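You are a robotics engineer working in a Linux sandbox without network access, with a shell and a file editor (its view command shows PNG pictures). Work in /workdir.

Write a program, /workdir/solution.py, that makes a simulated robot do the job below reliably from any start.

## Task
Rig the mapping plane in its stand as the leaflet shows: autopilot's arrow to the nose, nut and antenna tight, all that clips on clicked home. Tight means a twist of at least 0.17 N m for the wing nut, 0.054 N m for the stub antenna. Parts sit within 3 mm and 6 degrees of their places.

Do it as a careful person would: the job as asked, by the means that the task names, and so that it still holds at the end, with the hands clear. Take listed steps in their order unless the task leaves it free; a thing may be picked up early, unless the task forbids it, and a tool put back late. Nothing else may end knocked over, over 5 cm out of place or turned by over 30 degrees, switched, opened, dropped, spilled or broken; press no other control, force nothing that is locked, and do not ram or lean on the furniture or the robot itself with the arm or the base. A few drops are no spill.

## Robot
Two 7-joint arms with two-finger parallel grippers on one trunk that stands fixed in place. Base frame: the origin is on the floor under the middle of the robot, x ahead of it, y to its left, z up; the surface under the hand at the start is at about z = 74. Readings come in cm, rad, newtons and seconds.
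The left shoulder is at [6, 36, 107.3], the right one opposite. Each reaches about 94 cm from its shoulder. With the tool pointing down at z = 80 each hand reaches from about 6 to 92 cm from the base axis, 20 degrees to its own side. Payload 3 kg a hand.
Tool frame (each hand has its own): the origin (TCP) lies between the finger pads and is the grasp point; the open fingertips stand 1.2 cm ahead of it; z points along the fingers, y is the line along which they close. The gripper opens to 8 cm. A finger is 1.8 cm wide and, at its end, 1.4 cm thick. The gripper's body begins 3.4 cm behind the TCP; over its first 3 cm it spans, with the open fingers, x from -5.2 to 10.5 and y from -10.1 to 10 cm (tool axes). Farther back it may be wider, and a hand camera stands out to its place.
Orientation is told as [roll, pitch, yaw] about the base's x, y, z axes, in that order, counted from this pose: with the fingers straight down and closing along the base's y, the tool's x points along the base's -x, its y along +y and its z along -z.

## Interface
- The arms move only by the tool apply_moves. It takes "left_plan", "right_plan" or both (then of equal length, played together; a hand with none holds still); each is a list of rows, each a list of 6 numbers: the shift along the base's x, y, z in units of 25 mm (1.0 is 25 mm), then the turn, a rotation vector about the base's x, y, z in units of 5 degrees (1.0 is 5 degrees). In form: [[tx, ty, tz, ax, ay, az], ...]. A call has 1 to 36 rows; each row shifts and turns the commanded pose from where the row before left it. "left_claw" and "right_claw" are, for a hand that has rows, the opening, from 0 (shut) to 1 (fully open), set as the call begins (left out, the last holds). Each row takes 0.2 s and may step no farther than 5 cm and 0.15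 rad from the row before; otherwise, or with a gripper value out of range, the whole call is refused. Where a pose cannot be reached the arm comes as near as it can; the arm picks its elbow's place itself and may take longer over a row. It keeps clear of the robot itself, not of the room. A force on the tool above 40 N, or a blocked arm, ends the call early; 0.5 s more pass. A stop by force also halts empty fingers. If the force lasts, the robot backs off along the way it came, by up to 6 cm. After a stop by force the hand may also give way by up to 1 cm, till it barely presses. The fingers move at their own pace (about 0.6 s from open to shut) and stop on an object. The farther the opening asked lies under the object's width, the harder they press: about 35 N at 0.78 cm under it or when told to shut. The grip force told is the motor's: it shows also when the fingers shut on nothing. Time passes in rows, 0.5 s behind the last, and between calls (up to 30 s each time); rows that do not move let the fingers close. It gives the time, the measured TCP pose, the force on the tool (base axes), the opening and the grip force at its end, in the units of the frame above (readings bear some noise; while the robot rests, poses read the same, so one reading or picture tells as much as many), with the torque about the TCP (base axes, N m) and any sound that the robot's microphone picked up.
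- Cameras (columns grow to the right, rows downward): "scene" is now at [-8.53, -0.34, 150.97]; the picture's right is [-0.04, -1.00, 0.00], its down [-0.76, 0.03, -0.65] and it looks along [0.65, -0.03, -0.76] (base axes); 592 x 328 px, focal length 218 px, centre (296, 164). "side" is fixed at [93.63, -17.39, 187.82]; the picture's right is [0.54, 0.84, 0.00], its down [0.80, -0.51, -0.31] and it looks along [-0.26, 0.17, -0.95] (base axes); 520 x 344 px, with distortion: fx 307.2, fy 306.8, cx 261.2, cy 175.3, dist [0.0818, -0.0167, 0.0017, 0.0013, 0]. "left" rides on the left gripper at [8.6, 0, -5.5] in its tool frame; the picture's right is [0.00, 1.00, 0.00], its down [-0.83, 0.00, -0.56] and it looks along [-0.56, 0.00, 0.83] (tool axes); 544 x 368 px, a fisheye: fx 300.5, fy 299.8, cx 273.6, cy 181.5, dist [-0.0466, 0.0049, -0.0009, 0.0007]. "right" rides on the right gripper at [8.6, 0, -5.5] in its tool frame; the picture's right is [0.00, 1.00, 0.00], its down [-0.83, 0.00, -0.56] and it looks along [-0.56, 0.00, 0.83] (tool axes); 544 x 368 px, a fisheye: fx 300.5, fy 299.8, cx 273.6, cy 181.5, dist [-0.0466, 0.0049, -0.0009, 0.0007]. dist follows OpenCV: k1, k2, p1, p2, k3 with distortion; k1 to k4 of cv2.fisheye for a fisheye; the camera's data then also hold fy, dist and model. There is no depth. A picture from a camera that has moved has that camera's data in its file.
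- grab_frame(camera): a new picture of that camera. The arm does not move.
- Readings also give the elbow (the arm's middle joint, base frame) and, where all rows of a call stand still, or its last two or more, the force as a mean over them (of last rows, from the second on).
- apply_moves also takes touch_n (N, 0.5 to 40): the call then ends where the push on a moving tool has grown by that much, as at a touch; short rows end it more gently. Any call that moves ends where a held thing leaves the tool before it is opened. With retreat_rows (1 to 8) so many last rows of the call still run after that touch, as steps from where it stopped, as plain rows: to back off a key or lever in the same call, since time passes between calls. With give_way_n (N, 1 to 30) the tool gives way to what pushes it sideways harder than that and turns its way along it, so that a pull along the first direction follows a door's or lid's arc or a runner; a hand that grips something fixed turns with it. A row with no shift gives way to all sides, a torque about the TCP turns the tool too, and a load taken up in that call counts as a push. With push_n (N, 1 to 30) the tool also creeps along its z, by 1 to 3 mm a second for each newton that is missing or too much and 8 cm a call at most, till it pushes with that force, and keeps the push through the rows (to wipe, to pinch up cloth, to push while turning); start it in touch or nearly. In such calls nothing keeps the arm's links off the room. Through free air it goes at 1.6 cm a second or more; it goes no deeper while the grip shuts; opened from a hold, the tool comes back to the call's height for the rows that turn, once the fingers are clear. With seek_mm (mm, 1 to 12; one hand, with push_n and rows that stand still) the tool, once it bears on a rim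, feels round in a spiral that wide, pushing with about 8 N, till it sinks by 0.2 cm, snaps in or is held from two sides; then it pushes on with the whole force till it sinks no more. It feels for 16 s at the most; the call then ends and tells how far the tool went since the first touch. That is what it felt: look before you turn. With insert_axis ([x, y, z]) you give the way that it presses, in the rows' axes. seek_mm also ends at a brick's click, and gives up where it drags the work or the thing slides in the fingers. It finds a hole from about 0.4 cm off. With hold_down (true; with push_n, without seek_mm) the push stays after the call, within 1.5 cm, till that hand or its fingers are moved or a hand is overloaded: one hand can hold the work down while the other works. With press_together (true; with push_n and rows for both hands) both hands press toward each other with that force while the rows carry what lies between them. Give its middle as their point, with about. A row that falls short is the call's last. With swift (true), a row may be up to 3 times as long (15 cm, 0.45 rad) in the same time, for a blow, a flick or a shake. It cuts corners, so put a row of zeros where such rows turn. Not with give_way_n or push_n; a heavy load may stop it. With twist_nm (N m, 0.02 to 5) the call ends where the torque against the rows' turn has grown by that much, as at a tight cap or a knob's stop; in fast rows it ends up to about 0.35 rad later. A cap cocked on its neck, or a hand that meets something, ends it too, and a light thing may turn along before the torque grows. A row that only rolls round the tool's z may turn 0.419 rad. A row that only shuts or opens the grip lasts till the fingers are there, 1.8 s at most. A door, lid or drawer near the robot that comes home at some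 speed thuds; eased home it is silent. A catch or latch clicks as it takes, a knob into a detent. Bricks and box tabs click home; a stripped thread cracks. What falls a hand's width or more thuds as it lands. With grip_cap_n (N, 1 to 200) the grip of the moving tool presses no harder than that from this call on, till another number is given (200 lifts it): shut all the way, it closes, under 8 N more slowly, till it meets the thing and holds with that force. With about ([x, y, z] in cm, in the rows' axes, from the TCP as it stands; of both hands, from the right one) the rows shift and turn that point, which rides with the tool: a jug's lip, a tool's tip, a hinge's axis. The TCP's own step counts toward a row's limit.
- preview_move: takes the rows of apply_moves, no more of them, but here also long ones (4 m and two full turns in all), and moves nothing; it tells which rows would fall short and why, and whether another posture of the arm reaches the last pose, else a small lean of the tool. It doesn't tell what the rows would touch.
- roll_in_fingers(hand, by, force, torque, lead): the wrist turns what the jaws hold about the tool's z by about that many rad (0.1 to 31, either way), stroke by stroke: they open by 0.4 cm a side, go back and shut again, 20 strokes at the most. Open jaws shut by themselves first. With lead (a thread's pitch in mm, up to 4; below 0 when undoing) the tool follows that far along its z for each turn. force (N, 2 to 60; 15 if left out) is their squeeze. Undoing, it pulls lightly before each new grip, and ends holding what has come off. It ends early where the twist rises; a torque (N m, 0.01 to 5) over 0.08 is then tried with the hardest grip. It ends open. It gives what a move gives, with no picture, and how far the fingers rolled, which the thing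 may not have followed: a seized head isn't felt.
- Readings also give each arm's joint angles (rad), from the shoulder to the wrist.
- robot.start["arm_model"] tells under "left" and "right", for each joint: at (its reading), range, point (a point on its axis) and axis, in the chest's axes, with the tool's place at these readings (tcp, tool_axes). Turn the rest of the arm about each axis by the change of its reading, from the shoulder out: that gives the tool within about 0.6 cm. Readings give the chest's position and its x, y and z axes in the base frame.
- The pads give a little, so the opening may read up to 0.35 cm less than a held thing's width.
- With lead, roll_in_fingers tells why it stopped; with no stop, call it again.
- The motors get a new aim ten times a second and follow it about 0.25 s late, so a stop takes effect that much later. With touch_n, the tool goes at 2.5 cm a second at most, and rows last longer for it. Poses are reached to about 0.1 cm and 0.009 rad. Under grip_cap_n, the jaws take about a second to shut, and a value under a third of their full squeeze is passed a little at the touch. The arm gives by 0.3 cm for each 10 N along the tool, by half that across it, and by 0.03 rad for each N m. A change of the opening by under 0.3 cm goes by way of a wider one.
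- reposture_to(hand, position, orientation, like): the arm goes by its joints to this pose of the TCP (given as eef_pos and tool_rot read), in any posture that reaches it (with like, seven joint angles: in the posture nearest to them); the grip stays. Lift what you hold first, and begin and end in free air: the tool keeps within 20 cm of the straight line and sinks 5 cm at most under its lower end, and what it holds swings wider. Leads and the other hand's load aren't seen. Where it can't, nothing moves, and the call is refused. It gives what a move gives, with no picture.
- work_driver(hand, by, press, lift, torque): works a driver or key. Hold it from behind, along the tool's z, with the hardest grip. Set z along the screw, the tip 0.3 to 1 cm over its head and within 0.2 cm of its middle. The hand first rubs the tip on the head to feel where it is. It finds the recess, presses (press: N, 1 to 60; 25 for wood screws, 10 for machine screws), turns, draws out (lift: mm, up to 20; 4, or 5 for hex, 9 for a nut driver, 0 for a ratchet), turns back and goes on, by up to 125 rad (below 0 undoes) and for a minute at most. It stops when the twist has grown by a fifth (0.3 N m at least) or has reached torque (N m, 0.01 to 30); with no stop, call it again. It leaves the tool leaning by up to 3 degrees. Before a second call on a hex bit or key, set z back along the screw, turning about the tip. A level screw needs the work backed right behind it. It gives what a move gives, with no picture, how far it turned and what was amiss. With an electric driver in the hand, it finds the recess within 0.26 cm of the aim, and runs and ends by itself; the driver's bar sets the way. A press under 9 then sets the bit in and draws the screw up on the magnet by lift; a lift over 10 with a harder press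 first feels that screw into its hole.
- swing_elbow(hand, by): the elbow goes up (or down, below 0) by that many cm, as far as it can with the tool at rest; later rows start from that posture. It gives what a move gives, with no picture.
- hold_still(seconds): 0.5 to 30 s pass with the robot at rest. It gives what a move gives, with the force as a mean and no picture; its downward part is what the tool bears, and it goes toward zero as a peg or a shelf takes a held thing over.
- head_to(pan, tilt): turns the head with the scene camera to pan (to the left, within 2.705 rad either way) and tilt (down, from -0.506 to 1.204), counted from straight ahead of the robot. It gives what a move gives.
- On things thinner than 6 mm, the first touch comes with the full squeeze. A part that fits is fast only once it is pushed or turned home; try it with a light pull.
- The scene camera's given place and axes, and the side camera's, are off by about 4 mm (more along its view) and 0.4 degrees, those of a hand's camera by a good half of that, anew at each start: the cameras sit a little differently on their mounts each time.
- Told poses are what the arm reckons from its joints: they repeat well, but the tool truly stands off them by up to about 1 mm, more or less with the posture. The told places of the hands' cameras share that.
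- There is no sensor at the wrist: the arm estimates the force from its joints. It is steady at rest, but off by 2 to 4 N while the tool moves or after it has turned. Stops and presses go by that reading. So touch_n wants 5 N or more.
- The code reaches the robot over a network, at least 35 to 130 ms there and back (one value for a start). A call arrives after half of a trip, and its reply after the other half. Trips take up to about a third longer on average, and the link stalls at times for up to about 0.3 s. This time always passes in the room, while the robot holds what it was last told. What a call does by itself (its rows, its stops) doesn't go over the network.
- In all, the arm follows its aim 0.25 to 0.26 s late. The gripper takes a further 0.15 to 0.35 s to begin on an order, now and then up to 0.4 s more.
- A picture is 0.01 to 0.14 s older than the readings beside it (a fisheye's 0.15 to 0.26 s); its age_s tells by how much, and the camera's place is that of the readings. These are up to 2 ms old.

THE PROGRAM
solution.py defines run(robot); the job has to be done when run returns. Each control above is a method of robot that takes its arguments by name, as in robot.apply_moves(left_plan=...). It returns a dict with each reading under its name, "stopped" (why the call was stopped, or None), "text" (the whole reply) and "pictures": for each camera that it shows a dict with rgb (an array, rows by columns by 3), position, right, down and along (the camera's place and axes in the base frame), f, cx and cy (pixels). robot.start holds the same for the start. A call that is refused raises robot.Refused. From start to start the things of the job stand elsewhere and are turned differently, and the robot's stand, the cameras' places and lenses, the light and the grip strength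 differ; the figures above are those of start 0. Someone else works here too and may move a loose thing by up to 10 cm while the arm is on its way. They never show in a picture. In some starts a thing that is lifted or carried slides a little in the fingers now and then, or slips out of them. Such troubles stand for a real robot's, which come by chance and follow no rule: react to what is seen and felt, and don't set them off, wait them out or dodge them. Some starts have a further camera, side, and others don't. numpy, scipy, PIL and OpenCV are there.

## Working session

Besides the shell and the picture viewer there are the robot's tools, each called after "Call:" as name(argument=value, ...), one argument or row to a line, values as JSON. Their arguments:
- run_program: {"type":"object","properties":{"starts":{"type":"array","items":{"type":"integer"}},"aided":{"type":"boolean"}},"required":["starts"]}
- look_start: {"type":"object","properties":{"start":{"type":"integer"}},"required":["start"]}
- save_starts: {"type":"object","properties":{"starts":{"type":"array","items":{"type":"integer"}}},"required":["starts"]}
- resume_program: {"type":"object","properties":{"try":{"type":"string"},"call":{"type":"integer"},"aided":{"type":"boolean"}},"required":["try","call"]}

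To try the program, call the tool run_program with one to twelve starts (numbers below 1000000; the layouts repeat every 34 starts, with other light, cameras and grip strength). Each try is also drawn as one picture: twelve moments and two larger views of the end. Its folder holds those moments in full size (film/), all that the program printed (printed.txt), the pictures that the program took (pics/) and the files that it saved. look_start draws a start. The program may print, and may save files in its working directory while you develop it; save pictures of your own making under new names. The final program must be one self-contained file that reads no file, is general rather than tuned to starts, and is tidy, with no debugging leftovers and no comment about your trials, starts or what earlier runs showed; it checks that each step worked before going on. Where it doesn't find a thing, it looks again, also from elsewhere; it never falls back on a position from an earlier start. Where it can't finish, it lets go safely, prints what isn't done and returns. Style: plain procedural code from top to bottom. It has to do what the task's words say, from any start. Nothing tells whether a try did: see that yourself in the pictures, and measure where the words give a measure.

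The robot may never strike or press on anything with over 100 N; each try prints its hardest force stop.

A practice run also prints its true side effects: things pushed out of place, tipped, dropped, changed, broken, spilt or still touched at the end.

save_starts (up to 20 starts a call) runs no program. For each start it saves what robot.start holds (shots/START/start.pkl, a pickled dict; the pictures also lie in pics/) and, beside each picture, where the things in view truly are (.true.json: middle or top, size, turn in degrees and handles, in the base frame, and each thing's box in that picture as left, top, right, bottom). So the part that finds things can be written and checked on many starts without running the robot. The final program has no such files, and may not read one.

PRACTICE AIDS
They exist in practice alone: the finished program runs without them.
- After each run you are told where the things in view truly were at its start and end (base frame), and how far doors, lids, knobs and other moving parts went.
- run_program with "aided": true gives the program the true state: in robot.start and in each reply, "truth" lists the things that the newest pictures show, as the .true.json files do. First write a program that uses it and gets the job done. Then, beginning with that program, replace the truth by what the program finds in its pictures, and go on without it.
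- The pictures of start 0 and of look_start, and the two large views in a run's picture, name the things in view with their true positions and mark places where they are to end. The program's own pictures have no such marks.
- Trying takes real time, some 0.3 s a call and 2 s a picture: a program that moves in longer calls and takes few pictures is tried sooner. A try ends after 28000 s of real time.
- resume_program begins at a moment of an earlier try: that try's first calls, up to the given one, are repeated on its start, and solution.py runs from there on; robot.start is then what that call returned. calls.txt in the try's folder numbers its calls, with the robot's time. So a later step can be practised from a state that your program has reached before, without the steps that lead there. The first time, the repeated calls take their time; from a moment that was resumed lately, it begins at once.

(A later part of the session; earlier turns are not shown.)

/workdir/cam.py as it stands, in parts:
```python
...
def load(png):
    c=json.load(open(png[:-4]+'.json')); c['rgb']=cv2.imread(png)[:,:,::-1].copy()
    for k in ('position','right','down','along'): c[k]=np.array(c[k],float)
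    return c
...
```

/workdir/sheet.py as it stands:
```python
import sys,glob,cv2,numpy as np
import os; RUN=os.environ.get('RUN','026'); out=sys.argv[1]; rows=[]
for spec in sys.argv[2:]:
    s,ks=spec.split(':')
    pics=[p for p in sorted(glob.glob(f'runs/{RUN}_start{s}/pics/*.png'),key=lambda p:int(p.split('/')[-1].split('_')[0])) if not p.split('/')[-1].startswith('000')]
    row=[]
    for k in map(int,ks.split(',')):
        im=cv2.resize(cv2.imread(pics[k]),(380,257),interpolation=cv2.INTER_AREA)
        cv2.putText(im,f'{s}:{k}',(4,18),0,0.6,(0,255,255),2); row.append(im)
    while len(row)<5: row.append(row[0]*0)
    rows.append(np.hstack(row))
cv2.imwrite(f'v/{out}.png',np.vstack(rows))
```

View /workdir/v/mont_036.png

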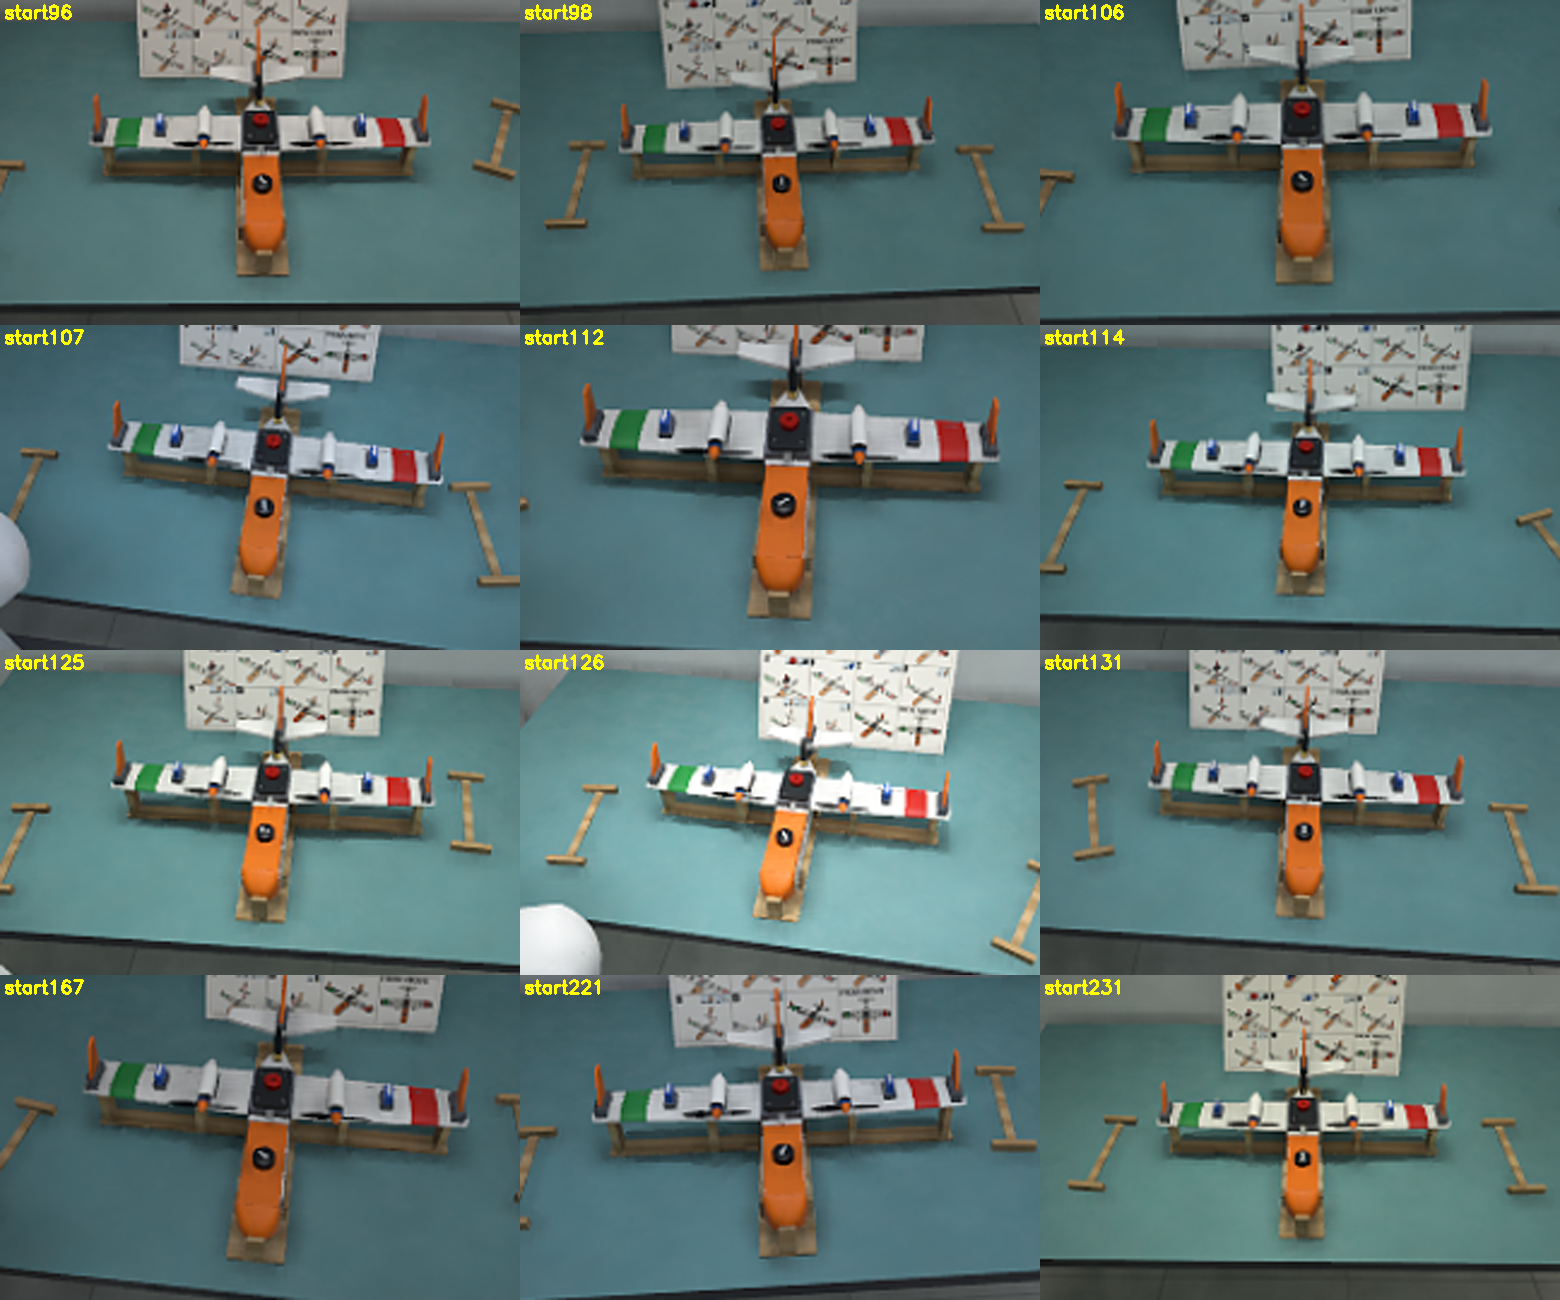

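```bash
cd /workdir && RUN=036 python sheet.py a1 107:56,57,58,60,62 112:22,23,24,27,29 112:41,42,43,44,46 114:43,44,45,48,49 && RUN=036 python sheet.py a2 114:53,54,58,62,63 114:67,71,72,76,79 126:78,79,80,83,85 131:65,66,67,70,73 && RUN=036 python sheet.py a3 131:74,77,85,94,97 231:132,133,134,138,142 98:79,80,83,84,88 221:130,131,132,136,140
```

```text
(no output)
```

View /workdir/v/a1.png

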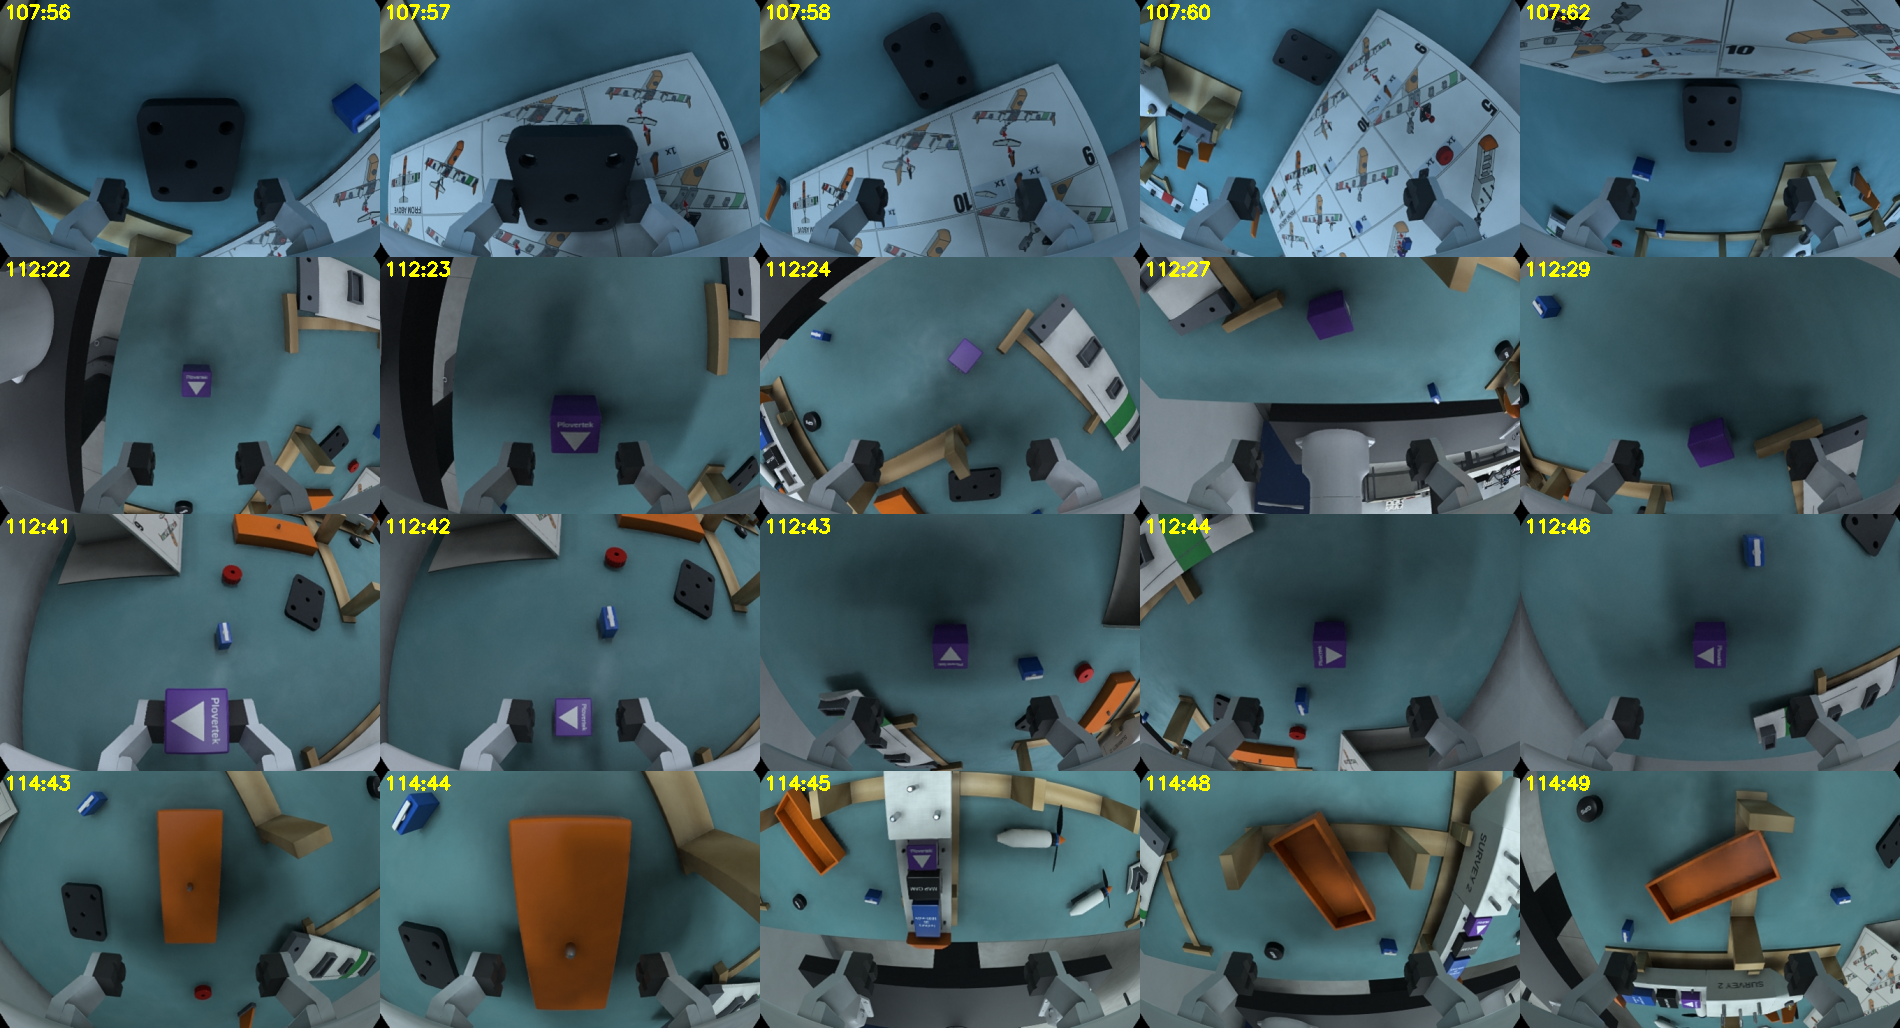

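View /workdir/v/a2.png

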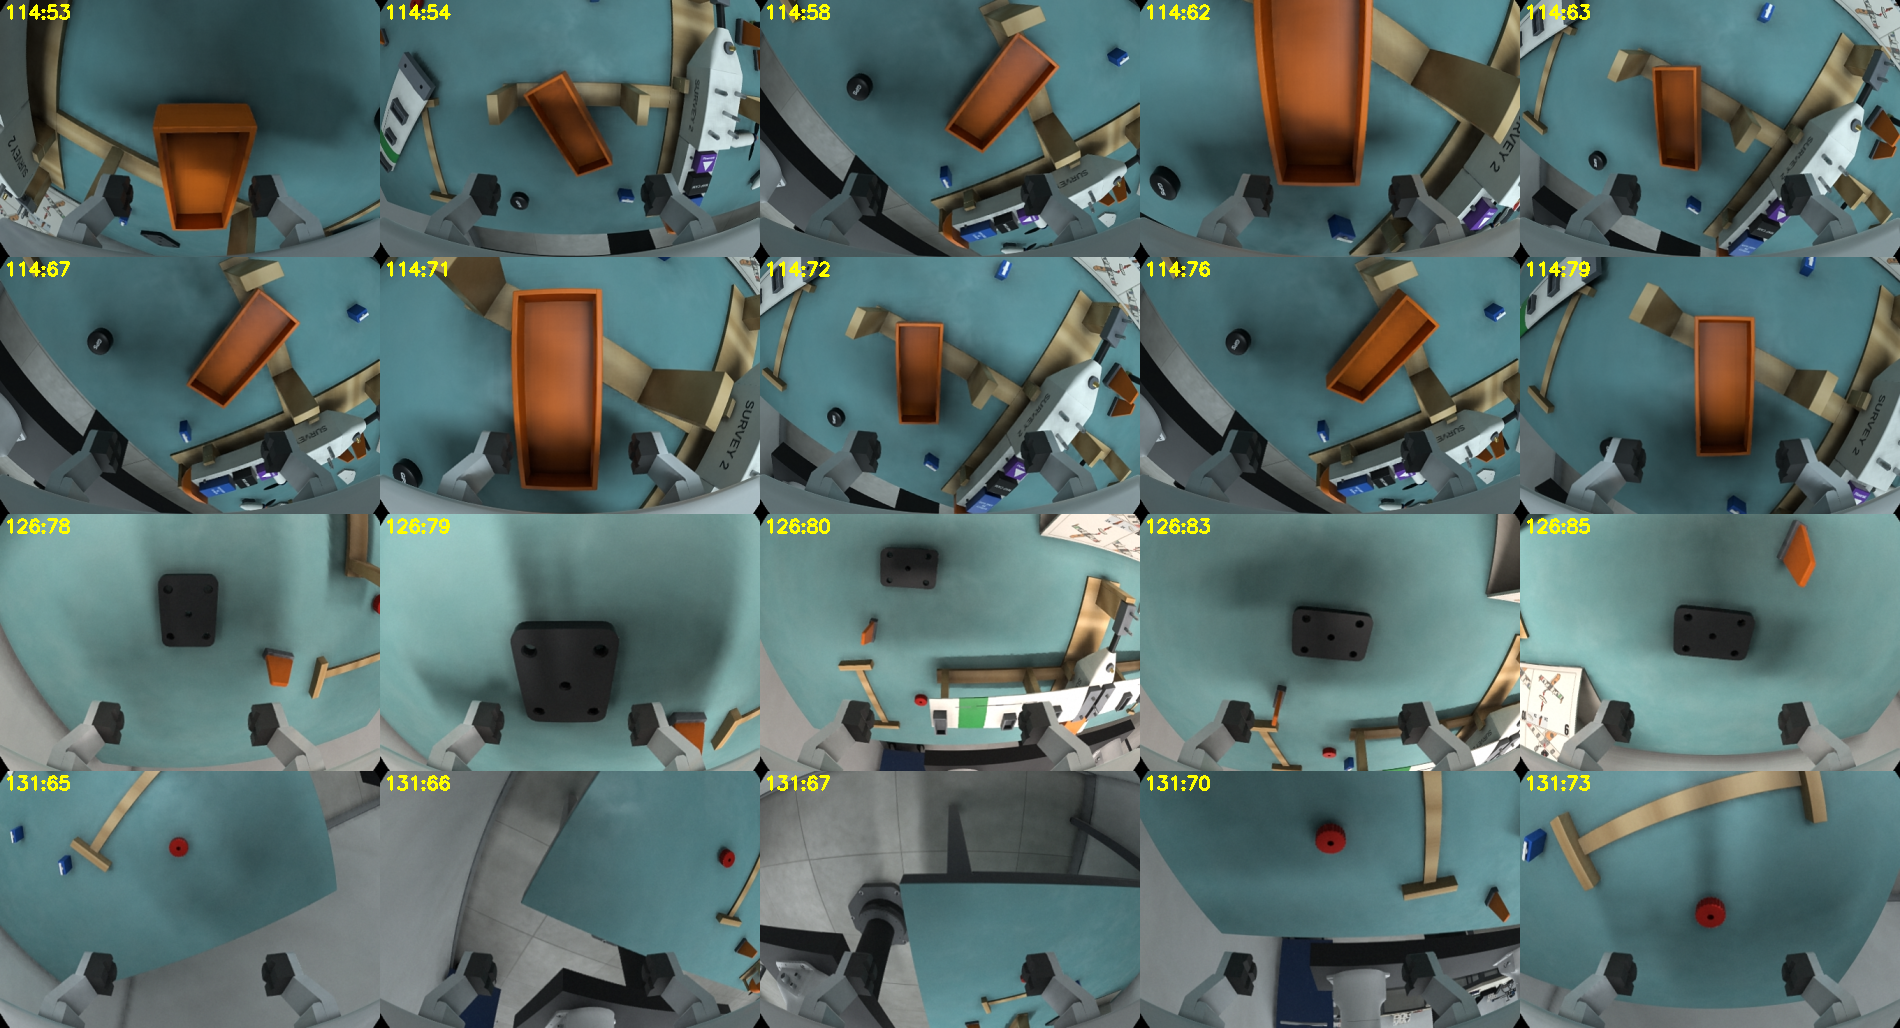

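View /workdir/v/a3.png

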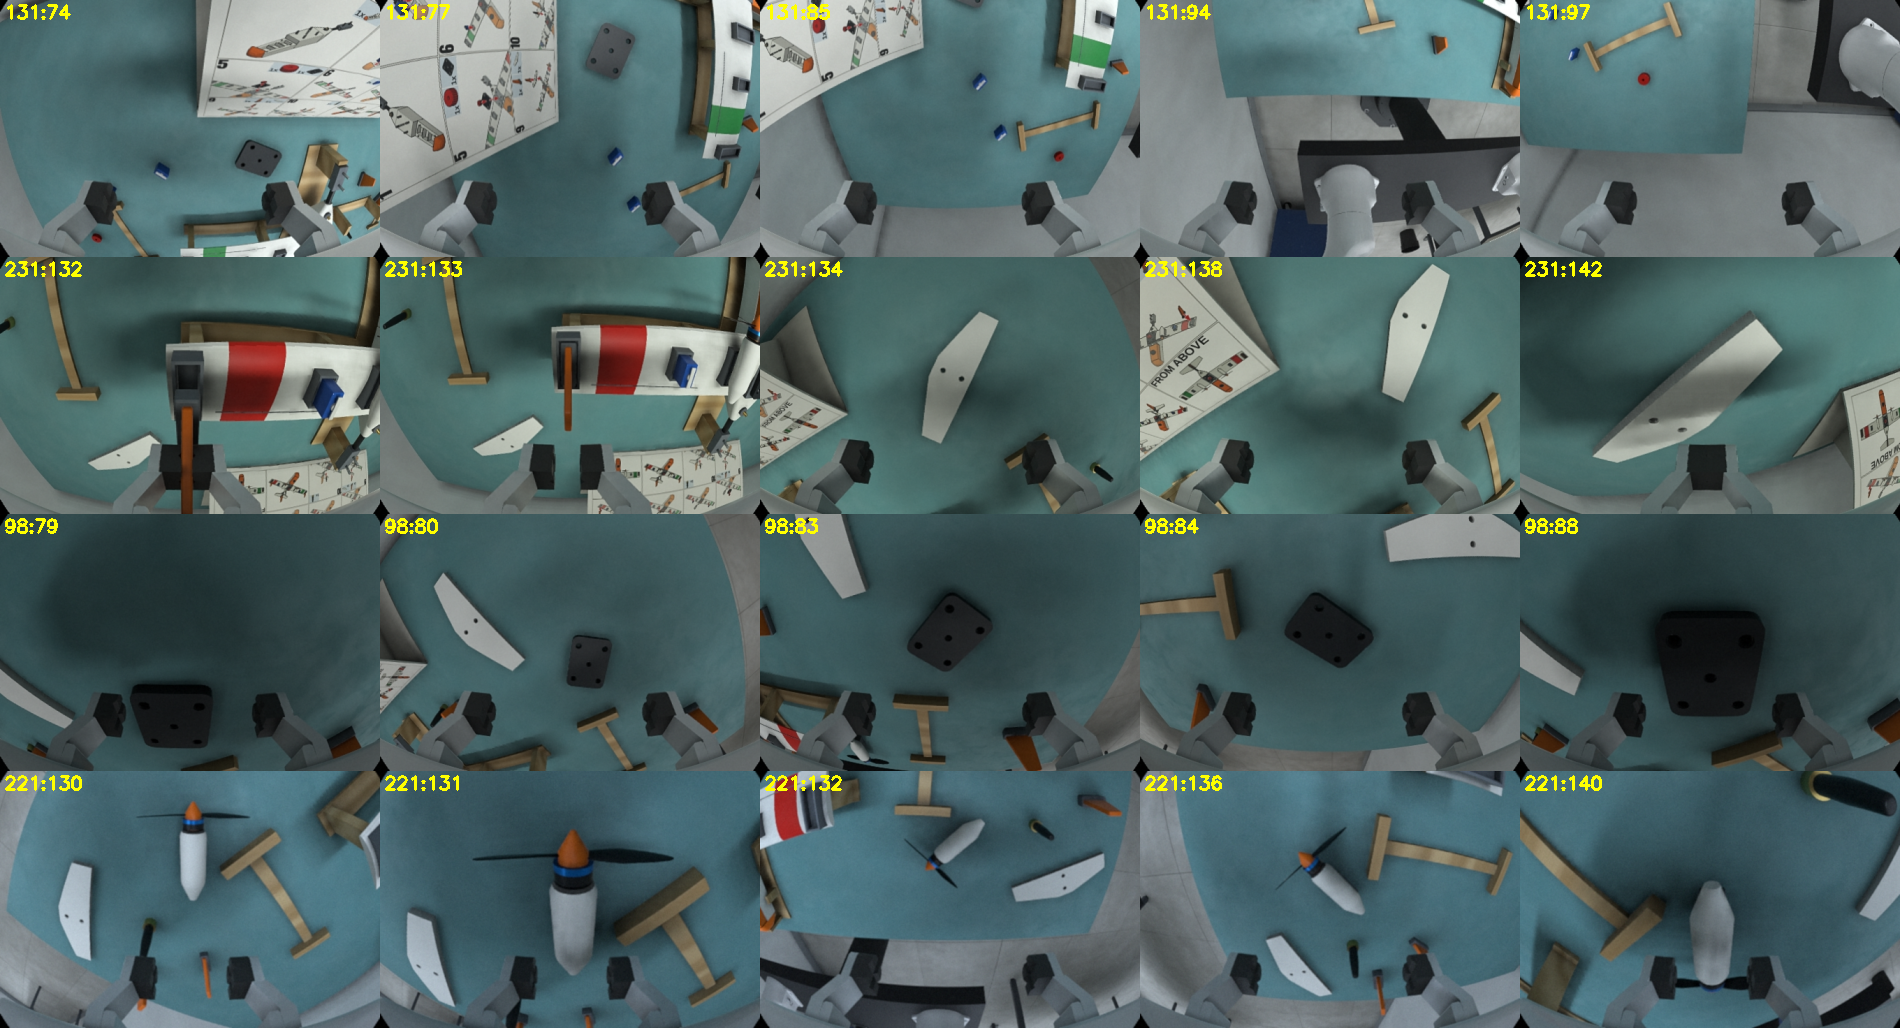

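```bash
cd /workdir && (timeout 550 python fl.py 036_start107 > o107.txt 2>&1 &  timeout 550 python fl.py 036_start131 > o131.txt 2>&1; wait); cat o107.txt; echo; cat o131.txt
```

```text
survey {'leaflet': [0.45, 0.29, 0.07], 'winglet': [0.54, 0.49, 0.08]}
fuselage [48.5  5.  81.3] [0.81]
stand [48.7  5.  78.2] []
leaflet [42.6 82.4 86.9] [0.45, 0.29, 0.07, 0.06]
green wing [42.1 58.8 76.1] [0.87]
red wing [ 45.1 -38.6  75.9] [0.88]
rest [41.  49.3 74.8] [0.8, 0.78]
rest [ 45.1 -32.1  74.7] [0.8, 0.78]
hatch [64.7 43.5 75.6] [0.79]
tailplane [ 65.5 -29.8  74.4] [0.94]
pod [ 45.1 -17.7  75.7] [0.69, 0.69]
pod [30.  -8.3 75.7] [0.69, 0.69]
clamp [64.2 17.1 74.3] [0.85]
battery [39.8 30.2 75.6] [0.9]
camera [33.9 14.8 75.6] [0.81]
autopilot [36.4 23.  75.6] [0.75]
fin [ 80.8 -18.9  78. ] [0.74]
winglet [66.1 -4.5 76.6] [0.54, 0.49, 0.08, 0.0]
winglet [ 61.1 -10.3  76.7] [0.54, 0.49, 0.08, 0.0]
antenna [61.2 -3.  77. ] [0.74]
gps [42.3 16.3 74.6] [0.79]
nut [42.4 40.1 74.7] [0.87]
servo [54.8 17.2 75.3] [0.74, 0.71]
servo [54.9 26.6 75.3] [0.74, 0.71]

survey {'tailplane': [0.25, 0.06, 0.0], 'nut': []}
fuselage [58.6 -5.  81.3] [0.79]
stand [58.8 -5.  78.2] []
leaflet [92.9 -0.7 87.2] [0.84]
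green wing [53.2 44.3 76.4] [0.85]
red wing [ 79.  -45.3  75.5] [0.87]
rest [57.5 35.3 74.7] [0.8, 0.7]
rest [ 55.6 -45.5  74.6] [0.8, 0.7]
hatch [82.4 33.7 75.6] [0.91]
tailplane None [0.25, 0.06, 0.0, 0.0]
pod [ 42.9 -15.4  75.6] [0.7, 0.7]
pod [ 38.4 -28.8  75.6] [0.7, 0.7]
clamp [77.4  9.1 74.3] [0.83]
battery [55.4  4.8 75.7] [0.89]
camera [41.4 14.  75.6] [0.75]
autopilot [45.5 20.6 75.6] [0.74]
fin [ 60.3 -37.4  78. ] [0.74]
winglet [ 75.6 -12.2  76.6] [0.85, 0.8]
winglet [ 69.8 -22.3  76.6] [0.85, 0.8]
antenna [ 51.5 -24.9  77. ] [0.76]
gps [49.8  7.  74.7] [0.77]
nut None []
servo [65.8 20.9 75.3] [0.75, 0.7]
servo [71.  36.5 75.3] [0.75, 0.7]
```

```bash
cd /workdir && python - <<'E'
import glob,json,numpy as np
for s,a,b in ((131,58,104),(107,52,70)):
    d=f'runs/036_start{s}'
    pics=[p for p in sorted(glob.glob(d+'/pics/*.png'),key=lambda p:int(p.split('/')[-1].split('_')[0])) if not p.split('/')[-1].startswith('000')]
    for k in range(a,b):
        c=json.load(open(pics[k][:-3]+'json')); p=np.array(c['position']); al=np.array(c['along'])
        print(s,k,pics[k].split('/')[-1],p.round(),(p+al*(74-p[2])/al[2]).round())
E
python - <<'E'
import pickle,numpy as np
W=pickle.load(open('/workdir/worlds.pkl','rb'))
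for s,w in sorted(W.items()):
    d=dict(w); 
    if 'leaflet' in d:
        r=np.linalg.inv(d['fuselage'])@d['leaflet']; print(s,r[:3,3].round(1),round(np.degrees(np.arctan2(r[1,0],r[0,0]))),end=' | ')
    else: print(s,'NO LEAFLET',end=' | ')
E
```

```text
131 58 213_left.png [44. 48. 96.] [51. 40. 74.]
131 59 215_left.png [44. 48. 87.] [48. 43. 74.]
131 60 221_left.png [ 59.  14. 103.] [66. 14. 74.]
131 61 223_left.png [54.  4. 98.] [60.  4. 74.]
131 62 232_left.png [ 54.   4. 100.] [60.  4. 74.]
131 63 234_left.png [ 62.  44. 101.] [64. 44. 74.]
131 64 236_left.png [ 48.  52. 101.] [58. 36. 74.]
131 65 238_left.png [ 49.  37. 101.] [58. 53. 74.]
131 66 242_left.png [50. 67. 97.] [37. 60. 74.]
131 67 245_left.png [39. 78. 97.] [39. 63. 74.]
131 68 247_left.png [28. 67. 97.] [44. 67. 74.]
131 69 249_left.png [40. 56. 97.] [40. 72. 74.]
131 70 253_left.png [66. 44. 89.] [45. 44. 74.]
131 71 255_left.png [55. 55. 89.] [55. 35. 74.]
131 72 257_left.png [44. 44. 89.] [54. 44. 74.]
131 73 259_left.png [55. 33. 89.] [55. 43. 74.]
131 74 266_left.png [ 94.  22. 105.] [83. 22. 74.]
131 75 268_left.png [ 83.  33. 105.] [73. 14. 74.]
131 76 270_left.png [ 72.  21. 105.] [94. 21. 74.]
131 77 273_left.png [ 83.  10. 105.] [83. 21. 74.]
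131 78 278_left.png [ 95.  22. 107.] [83. 22. 74.]
131 79 280_left.png [ 84.  33. 107.] [73. 13. 74.]
131 80 282_left.png [ 73.  22. 107.] [95. 22. 74.]
131 81 284_left.png [ 84.  11. 107.] [82. 10. 74.]
131 82 286_left.png [ 92.  24. 108.] [80. 24. 74.]
131 83 289_left.png [ 81.  35. 108.] [81. 12. 74.]
131 84 291_left.png [ 70.  24. 108.] [93. 24. 74.]
131 85 294_left.png [ 81.  13. 108.] [81. 36. 74.]
131 86 297_left.png [ 47.  28. 107.] [25. 27. 74.]
131 87 300_left.png [ 36.  39. 107.] [36. 16. 74.]
131 88 303_left.png [ 25.  27. 107.] [48. 27. 74.]
131 89 305_left.png [ 36.  16. 107.] [48. 36. 74.]
131 90 307_left.png [ 86.  30. 114.] [59. 30. 74.]
131 91 309_left.png [ 74.  41. 114.] [75. 14. 74.]
131 92 312_left.png [ 63.  30. 114.] [91. 30. 74.]
131 93 315_left.png [ 75.  19. 114.] [75. 46. 74.]
131 94 318_left.png [ 52.  41. 114.] [25. 41. 74.]
131 95 320_left.png [ 41.  52. 114.] [41. 25. 74.]
131 96 322_left.png [ 30.  41. 114.] [57. 41. 74.]
131 97 326_left.png [ 41.  30. 114.] [41. 57. 74.]
131 98 330_right.png [ 78. -22.  95.] [ 64. -23.  74.]
131 99 332_right.png [ 79. -22.  87.] [ 70. -22.  74.]
131 100 337_right.png [ 66. -60.  93.] [ 54. -54.  74.]
131 101 344_right.png [ 66. -60.  90.] [ 56. -55.  74.]
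131 102 347_right.png [ 71. -39.  95.] [ 85. -40.  74.]
131 103 349_right.png [ 71. -39.  85.] [ 78. -40.  74.]
107 52 199_right.png [ 38.  -2. 100.] [38.  7. 74.]
107 53 201_right.png [39. -2. 95.] [38.  5. 74.]
107 54 209_right.png [39. -2. 99.] [38.  6. 74.]
107 55 214_left.png [59. 24. 93.] [67. 14. 74.]
107 56 216_left.png [60. 24. 83.] [63. 19. 74.]
107 57 221_left.png [72. 22. 91.] [83. 17. 74.]
107 58 230_left.png [72. 22. 91.] [83. 17. 74.]
107 59 233_left.png [ 89.  18. 101.] [71. 18. 74.]
107 60 236_left.png [ 75.  26. 101.] [85. 10. 74.]
107 61 239_left.png [ 75.  10. 101.] [85. 26. 74.]
107 62 242_left.png [87. 18. 92.] [75. 18. 74.]
107 63 245_left.png [76. 29. 92.] [76. 17. 74.]
107 64 248_left.png [65. 18. 92.] [77. 18. 74.]
107 65 250_left.png [76.  7. 92.] [82. 17. 74.]
107 66 252_left.png [60. -9. 97.] [73. -0. 74.]
107 67 254_left.png [60. -9. 87.] [68. -4. 74.]
107 68 260_left.png [60. 32. 95.] [72. 40. 74.]
107 69 266_left.png [60. 31. 91.] [71. 39. 74.]
0 [21.9 -1.9  0.3] -1 | 1 [24.7 -3.4  0.2] -1 | 2 [24.8  0.   0.3] 0 | 3 [26.  -0.2  0.1] 1 | 4 [23.9  0.8  0.1] 3 | 5 [23.   3.2  0. ] 0 | 6 [25.9  0.8  0.3] -2 | 7 [22.2  2.2  0.3] -4 | 8 [24.9 -2.6  0.3] 1 | 9 [24.1  0.8  0.2] 4 | 10 [25.2  0.4  0. ] 0 | 11 [25.3 -1.3  0.3] -3 | 12 [ 24.3 -12.7   0.3] 3 | 13 [26.1 -0.1  0.2] 0 | 14 [25.6 -2.2  0. ] 1 | 15 [26.   2.4  0.3] -1 | 16 [26.5  0.7  0.2] 1 | 17 [26.  -1.6  0.2] -1 | 18 [25.2 -4.3  0.1] -4 | 19 [24.4  2.9  0.4] 0 | 20 [26.   0.2 -0.1] 1 | 21 [25.7  0.5  0. ] -2 | 22 [22.   1.8  0.3] 1 | 23 [25.9  0.9  0.3] 1 | 24 [24.7 -7.6  0.3] 1 | 25 [23.9 -4.3  0.3] 1 | 26 [25.7  0.   0.4] -2 | 27 [25.4 -1.8  0.2] -3 | 28 [25.8  2.6  0.2] 0 | 29 [25.   4.1  0.3] 1 | 30 [25.   2.   0.1] 2 | 31 [25.2 -6.6  0.3] 1 | 32 [25.9 -1.4 -0.1] 0 | 33 [26.3 -8.6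  0.1] -1 | 
```

```bash
cd /workdir && sed -n 1,168p src/40_search.py; sed -n 1,92p src/30_edges.py
```

```text
def agreement(views, kind, pose, others=()):
    """How well the pictures show the thing at this pose, from 0 to 1, by its outline and its paints."""
    model = MODELS[kind]
    picks = model.skin_picks
    drawn, outline = 0.0, 1.5
    painted, counted = np.zeros(len(PAINTS)), np.zeros(len(PAINTS))
    for view in views:
        cue = edge_cues(view, kind, pose, others, 3)
        if not cue:
            continue
        slack = 1.0 + 0.04 * length(cue.pull)[:, None]
        match = (cue.strength * (0.4 + 0.6 * cue.own) * np.exp(-0.5 * (cue.offsets / slack) ** 2)).max(1)
        drawn += (cue.weight * np.minimum(1.5 * match, 1))[cue.outline].sum()
        outline += cue.weight[cue.outline].sum()
        eye = carry(inverse(pose), view.pose[:3, 3])
        rays = eye - model.skin[picks]
        seen = picks[(rays * model.skin_normals[picks]).sum(1) > 0.25 * length(rays)]
        seen = seen[~hidden_by(model, SAME, model.skin[seen], eye, -0.012)]
        seen = seen[in_sight(view, carry(pose, model.skin[seen]), others)]
        if len(seen):
            paints = model.skin_colours[seen]
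            rgb = sample(view.image, project(view, carry(pose, model.skin[seen])))
            painted += np.bincount(paints, likeness(view, rgb, paints), len(PAINTS))
            counted += np.bincount(paints, minlength=len(PAINTS))
    shares = np.sqrt(counted + 1e-9)
    return drawn / outline * (painted / shares).sum() / shares.sum()


# ---------------------------------------------------------------- finding things by their paints

CELL, LAYER, LAYERS = 0.4, 0.7, 13


def paint_volume(views, low, high, table):
    """For a grid over the table, the mean odds of each paint in the pictures that show a cell."""
    xs, ys = (np.arange(low[k], high[k], CELL, dtype=np.float32) for k in (0, 1))
    points = np.stack(np.meshgrid(xs, ys, np.float32(table), indexing="ij"), -1)[:, :, 0]
    sums = np.zeros((LAYERS, len(xs), len(ys), len(PAINTS) + 1), np.uint16)
    for view in views:
        odds = paint_odds(view, cv2.resize(view.image, None, fx=0.5, fy=0.5, interpolation=cv2.INTER_AREA))
        odds = np.dstack([odds, np.ones_like(odds[..., 0])])
        free = np.ones(odds.shape[:2], np.uint8)
        for finger in view.fingers:
            for _, corners in SHAPES["finger"][0]:
                outline = project(view, carry(view.tool @ finger, corners)) / 2
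                cv2.fillConvexPoly(free, cv2.convexHull(outline.round().astype(np.int32)), 0)
        odds *= free[..., None]
        for layer in range(LAYERS):
            points[..., 2] = table + layer * LAYER
            pixels = project(view, points)
            rays = points - view.pose[:3, 3].astype(np.float32)
            weight = 1500 * in_picture(view, pixels, 8) * (rays[..., 2] ** 2 / (rays * rays).sum(-1)) ** 1.5
            sums[layer] += (sample(odds, pixels / 2 - 0.25) * weight[..., None]).astype(np.uint16)
    odds = np.array([(255.0 * layer[..., :-1] / (layer[..., -1:] + 30.0)).astype(np.uint8) for layer in sums])
    bare = cv2.morphologyEx((odds[0, ..., TEAL] > 160).astype(np.uint8), cv2.MORPH_OPEN, np.ones((5, 5), np.uint8))
    top = np.zeros_like(bare)
    if bare.any():
        cv2.fillConvexPoly(top, cv2.convexHull(cv2.findNonZero(bare)), 1)
    return Record(odds=np.ascontiguousarray(odds.transpose(3, 0, 1, 2)), corner=np.array([*low, table]), top=top)


def stencil(kind, stance):
    """Points just inside the thing that show their paint, and points beside it that must not."""
    if kind == "leaflet":
        sheet = box((1, 3), np.linspace(-20.3, 20.3, 20), [0])
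        table = np.vstack([box([-1], np.linspace(-20, 20, 20), [0]), box(range(8), span(21.8), [0])])
        return ((np.vstack([sheet, table]), np.repeat([WHITE, TEAL], [len(sheet), len(table)])),
                (table, np.full(len(table), WHITE)))
    model = MODELS[kind]
    points, normals = carry(stance, model.skin), model.skin_normals @ stance[:3, :3].T
    low = points[:, 2] < LAYER * (LAYERS - 0.5) - 0.2
    picks = np.random.default_rng(0).permutation(np.flatnonzero(low & (normals[:, 2] > -0.3)))[:600]
    picks = picks[~hidden_by(model, stance, points[picks] + 0.1 * normals[picks], 1000 * UP, 0)]
    paints = model.skin_colours[picks]
    beside = (points[picks, None] + ring(0, 0, 0, 0.75, 8)).reshape(-1, 3)
    plan = KDTree(points[thinned(points * [1, 1, 0], 0.2), :2])
    outside = np.flatnonzero(plan.query(beside[:, :2])[0] > 0.68)
    outside = outside[spread_out(beside[outside], 40)]
    groups = [picks[paints == paint] for paint in set(paints)]
    share = 80 / sum(len(group) ** 0.7 for group in groups)
    inside = np.concatenate([group[spread_out(points[group], int(share * len(group) ** 0.7))] for group in groups])
    return (points[inside] - 0.2 * normals[inside], model.skin_colours[inside]), (beside[outside], paints[outside // 8])


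def likely_poses(volume, kind, stance, count):
    """The places and headings at which the thing, resting that way up, best suits the paints seen."""
    groups = stencil(kind, stance)
    middle = groups[0][0].mean(0) * [1, 1, 0]
    radius = max(length((points - middle)[:, :2]).max() for points, _ in groups)
    pad = int(radius / CELL) + 2
    size = volume.top.shape
    padded = {paint: np.pad(volume.odds[paint], ((0, 0), (pad, pad), (pad, pad)))
              for paint in set(groups[0][1]) | set(groups[1][1])}
    best, headings = np.full(size, -1.0, np.float32), np.zeros(size, np.float32)
    for angle in np.linspace(0, 2 * np.pi, 4 * int(np.clip(2 * radius, 5, 28)), endpoint=False):
        score = np.zeros(size, np.float32)
        for (points, paints), weight in zip(groups, (1.0, -0.6)):
            cells = np.round(carry(turn(z=angle), points - middle) / [CELL, CELL, LAYER]).astype(int) + [pad, pad, 0]
            total = np.zeros(size, np.uint16)
            for (i, j, layer), paint in zip(cells, paints):
                total += padded[paint][max(layer, 0), i:i + size[0], j:j + size[1]]
            score += total * np.float32(weight / 255 / len(points))
        headings[score > best] = angle
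        best = np.maximum(best, score)
    poses, best = [], best * volume.top
    while len(poses) < count and best.max() > 0.12:
        i, j = np.unravel_index(best.argmax(), size)
        poses.append(shift(*volume.corner + [i * CELL, j * CELL, 0]) @ turn(z=headings[i, j])
                     @ shift(*-middle) @ stance)
        cv2.circle(best, (int(j), int(i)), int(np.clip(0.5 * radius, 1.5, 3.0) / CELL), -1.0, -1)
    return poses


def strike_out(volume, kind, pose):
    """Take a found thing's paints out of the volume, so that nothing else is seen in them."""
    model = MODELS[kind]
    cells = np.round((carry(pose, model.skin) - volume.corner)[:, :2] / CELL).astype(int)
    within = ((cells >= 0) & (cells < volume.top.shape)).all(1)
    for paint in set(model.skin_colours):
        covered = np.zeros(volume.top.shape, np.uint8)
        covered[tuple(cells[within & (model.skin_colours == paint)].T)] = 1
        volume.odds[paint] *= 1 - cv2.dilate(covered, np.ones((3, 3), np.uint8))


def resting(kind, pose, down):
    """The pose tipped about the thing's lowest corner till that direction of it points down, and stood on z = 0."""
    corners = carry(pose, MODELS[kind].corners)
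    pose = nudged(pose, np.r_[0, 0, 0, turn_onto(pose[:3, :3] @ down, -UP)], corners[corners[:, 2].argmin()])
    return raised(pose, -carry(pose, MODELS[kind].corners)[:, 2].min())


# The directions of a part that may point down after a fall.
SIDES, TOP = [(0, 1, 0), (1, 0, 0), (0, -1, 0), (-1, 0, 0)], [(0, 0, 1)]
FALLEN = {**dict.fromkeys(("battery", "camera", "autopilot", "hatch", "servo", "gps", "nut"), SIDES + TOP),
          "green wing": TOP, "red wing": TOP, "pod": TOP + [(0.46, 0.87, -0.2), (0.46, -0.87, -0.2)],
          "winglet": [(0, 1, 0.08), (0, -1, 0.08), (0.99, 0, -0.143), (-0.852, 0, 0.523)],
          "fin": [(0, 1, 0.08), (0, -1, 0.08), (1, 0, -0.049), (-0.913, 0, 0.408)],
          "antenna": [(0, 1, 0.1), (0, -1, 0.1)]}
ANY_SIDE = [down for down in itertools.product((-1, 0, 1), repeat=3) if any(down)]


def at_rest(kind, pose):
    """How the part settles on z = 0 from this pose."""
    return resting(kind, pose, min([-UP, *FALLEN.get(kind, ())], key=lambda down: pose[2, :3] @ down))


def is_propped(kind, pose):
    """Whether the part leans on something."""
    return length(turn_between(pose, at_rest(kind, pose))) > 3 * DEG


FLAT = [1.0, 1.0, 0.08, 0.01, 0.01, 0.3]
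LOOSE = [1.0, 1.0, 1.0, 0.25, 0.25, 0.3]
LOOK_ALIKE = {"autopilot": (90, 180, 270), "camera": (90,), "winglet": (180,), "fin": (180,), "tailplane": (180,)}


def share_in_sight(view, kind, pose, others):
    model = MODELS[kind]
    return in_sight(view, carry(pose, model.skin[model.skin_picks[::5]]), others).mean()


def best_views(views, kind, pose, others, count):
    """The views that show most of the thing."""
    middle = carry(pose, MODELS[kind].middle)
    worth = [share_in_sight(view, kind, pose, others) / length(middle - view.pose[:3, 3]) ** 2 for view in views]
    return [views[k] for k in np.argsort(worth)[::-1][:count] if worth[k] > 0]
MODELS = {kind: make_model(*shape) for kind, shape in SHAPES.items()}


# ---------------------------------------------------------------- pictures

MOUNT = np.array([[0, -0.8266, -0.5628, 8.565], [1, 0, 0, 0], [0, -0.5628, 0.8266, -5.40], [0, 0, 0, 1]])  # DEV
def project(view, points):
    """Pixels of points in a fisheye view; view.pose has the axes right, down and along."""
    local = (points - view.pose[:3, 3].astype(points.dtype)) @ view.pose[:3, :3].astype(points.dtype)
    x, y = local[..., 0], local[..., 1]
    radius = np.sqrt(x * x + y * y) + 1e-9
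    angle = np.arctan2(radius, local[..., 2])
    square = np.minimum(angle * angle, 1.7)
    fx, fy, cx, cy, k1, k2, k3, k4 = view.lens
    scale = angle * (1 + square * (k1 + square * (k2 + square * (k3 + square * k4)))) / radius
    return np.stack([fx * scale * x + cx, fy * scale * y + cy], -1)


def in_picture(view, pixels, border):
    rows, columns = view.image.shape[:2]
    u, v = pixels[..., 0] - columns / 2, pixels[..., 1] - rows / 2
    return ((np.abs(u) < columns / 2 - border) & (np.abs(v) < rows / 2 - border)
            & (u * u + v * v < (1.01 * view.lens[0] - border) ** 2))


def sample(image, pixels):
    flat = pixels.reshape(len(pixels), -1, 2).astype(np.float32)
    values = cv2.remap(image, flat, None, cv2.INTER_LINEAR, borderMode=cv2.BORDER_REPLICATE)
    return values.reshape(pixels.shape[:-1] + image.shape[2:])


def changed(record, **values):
    return Record(**{**vars(record), **values})


def finger_poses(opening):
    return [shift(y=opening / 2), turn(z=np.pi) @ shift(y=opening / 2)]


def in_sight(view, points, others, border=4):
    """Which points are in the picture, with neither the gripper nor one of the other things before them."""
    x, _, z = ((points - view.pose[:3, 3]) @ view.tool[:3, :3]).T
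    seen = in_picture(view, project(view, points), border) & (z > -0.35 * x)
    fingers = [("finger", view.tool @ pose) for pose in view.fingers]
    for kind, pose in fingers + view.load + list(others):
        seen[seen] = ~hidden_by(MODELS[kind], pose, points[seen], view.pose[:3, 3], 0.07 * (kind == "finger") - 0.02)
    return seen


# ---------------------------------------------------------------- colours

# A row of weights for each paint, and a last one for the room. They apply to the
# terms up to second order of brightness and two hues, taken against the table's colour.
PAINTS = np.array([
    [6.1, 3.0, -10.4, -4.3, -1.1, -1.6, 1.8, 0.4, -7.1, -1.5],
    [1.1, 2.4, 4.0, -7.6, 1.0, -0.1, 2.0, -5.1, 0.2, -7.1],
    [0.8, -4.6, 2.0, 7.3, -0.6, 1.7, 1.4, 1.3, -4.4, 1.4],
    [1.1, -2.8, -0.8, 5.2, 2.0, -0.3, 0.3, 2.1, -1.5, 3.1],
    [1.3, -1.0, -1.7, -10.8, 0.1, -0.7, -0.3, -4.4, -3.9, -1.5],
    [-3.8, -2.1, 3.7, -0.2, -1.7, 0.1, 0.7, 2.7, 0.2, 2.6],
    [-4.7, -0.3, 2.6, 2.1, 0.6, 0.5, -0.6, 6.0, 2.5, -1.9],
    [1.0, 2.8, -4.7, -12.5, -0.6, 0.3, -3.4, -5.9, 3.5, 1.4],
    [0.4, 2.1, -2.3, 12.7, 1.9, -0.6, -1.2, 1.7, 0.2, 2.9],
    [-3.4, -0.1, 2.5, 7.9, 1.9, 2.8, -2.2, 2.7, 8.0, 4.9],
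    [0.1, 0.6, 5.0, 0.2, -3.5, -2.1, 1.4, -1.4, 2.2, -4.3]])


def table_colour(image):
    """The colour of the teal table in a picture, as the measure of its light and colour cast."""
    pixels = cv2.resize(image, None, fx=0.25, fy=0.25, interpolation=cv2.INTER_AREA).reshape(-1, 3) + 1.0
    red, green, blue = np.log(pixels).T
    teal = (green > 3.8) & (np.abs(blue - green - 0.03) < 0.22) & (np.abs(green - red - 0.42) < 0.23)
    return np.median(pixels[teal], 0) if teal.sum() > 200 else np.median(pixels, 0) * [0.6, 0.85, 0.85]


def colour_terms(rgb, table):
    red, green, blue = np.moveaxis(np.log((rgb + 10.0) / (table + 10.0)).astype(np.float32), -1, 0)
    axes = [np.ones_like(red), (red + green + blue) / 3, 2 * (red - green), 3 * (blue - green)]
    return np.stack([a * b for a, b in itertools.combinations_with_replacement(axes, 2)], -1)


def paint_odds(view, rgb):
    """How well each paint suits each colour, from 0 to 1 for the best."""
    scores = colour_terms(rgb, view.table) @ PAINTS.T.astype(np.float32)
    return np.exp(scores - scores.max(-1, keepdims=True))


def likeness(view, rgb, paints):
    return np.take_along_axis(paint_odds(view, rgb), paints[..., None], -1)[..., 0]


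# ---------------------------------------------------------------- fitting models to edges
```

```bash
cd /workdir && RUN=036 python sheet.py a1 107:0,1,2,3 107:4,5,6,7 107:8,9,10,11; ls runs | sed 's/_start.*//' | sort | uniq -c | tr '\n' ' '; df -h /workdir | tail -1
```

```text
      1 003       1 004       1 005       4 006       2 007       6 008       3 009       5 010      12 011       1 012      12 013      12 014       6 015      12 016      12 017       1 018       1 019      12 020       1 021      12 022       1 023       1 024      12 025      12 026       6 027       5 028       4 029      12 030       1 031       1 032       1 033      12 034       1 035      12 036 /dev/vda        252G   16G   66G  19% /
```

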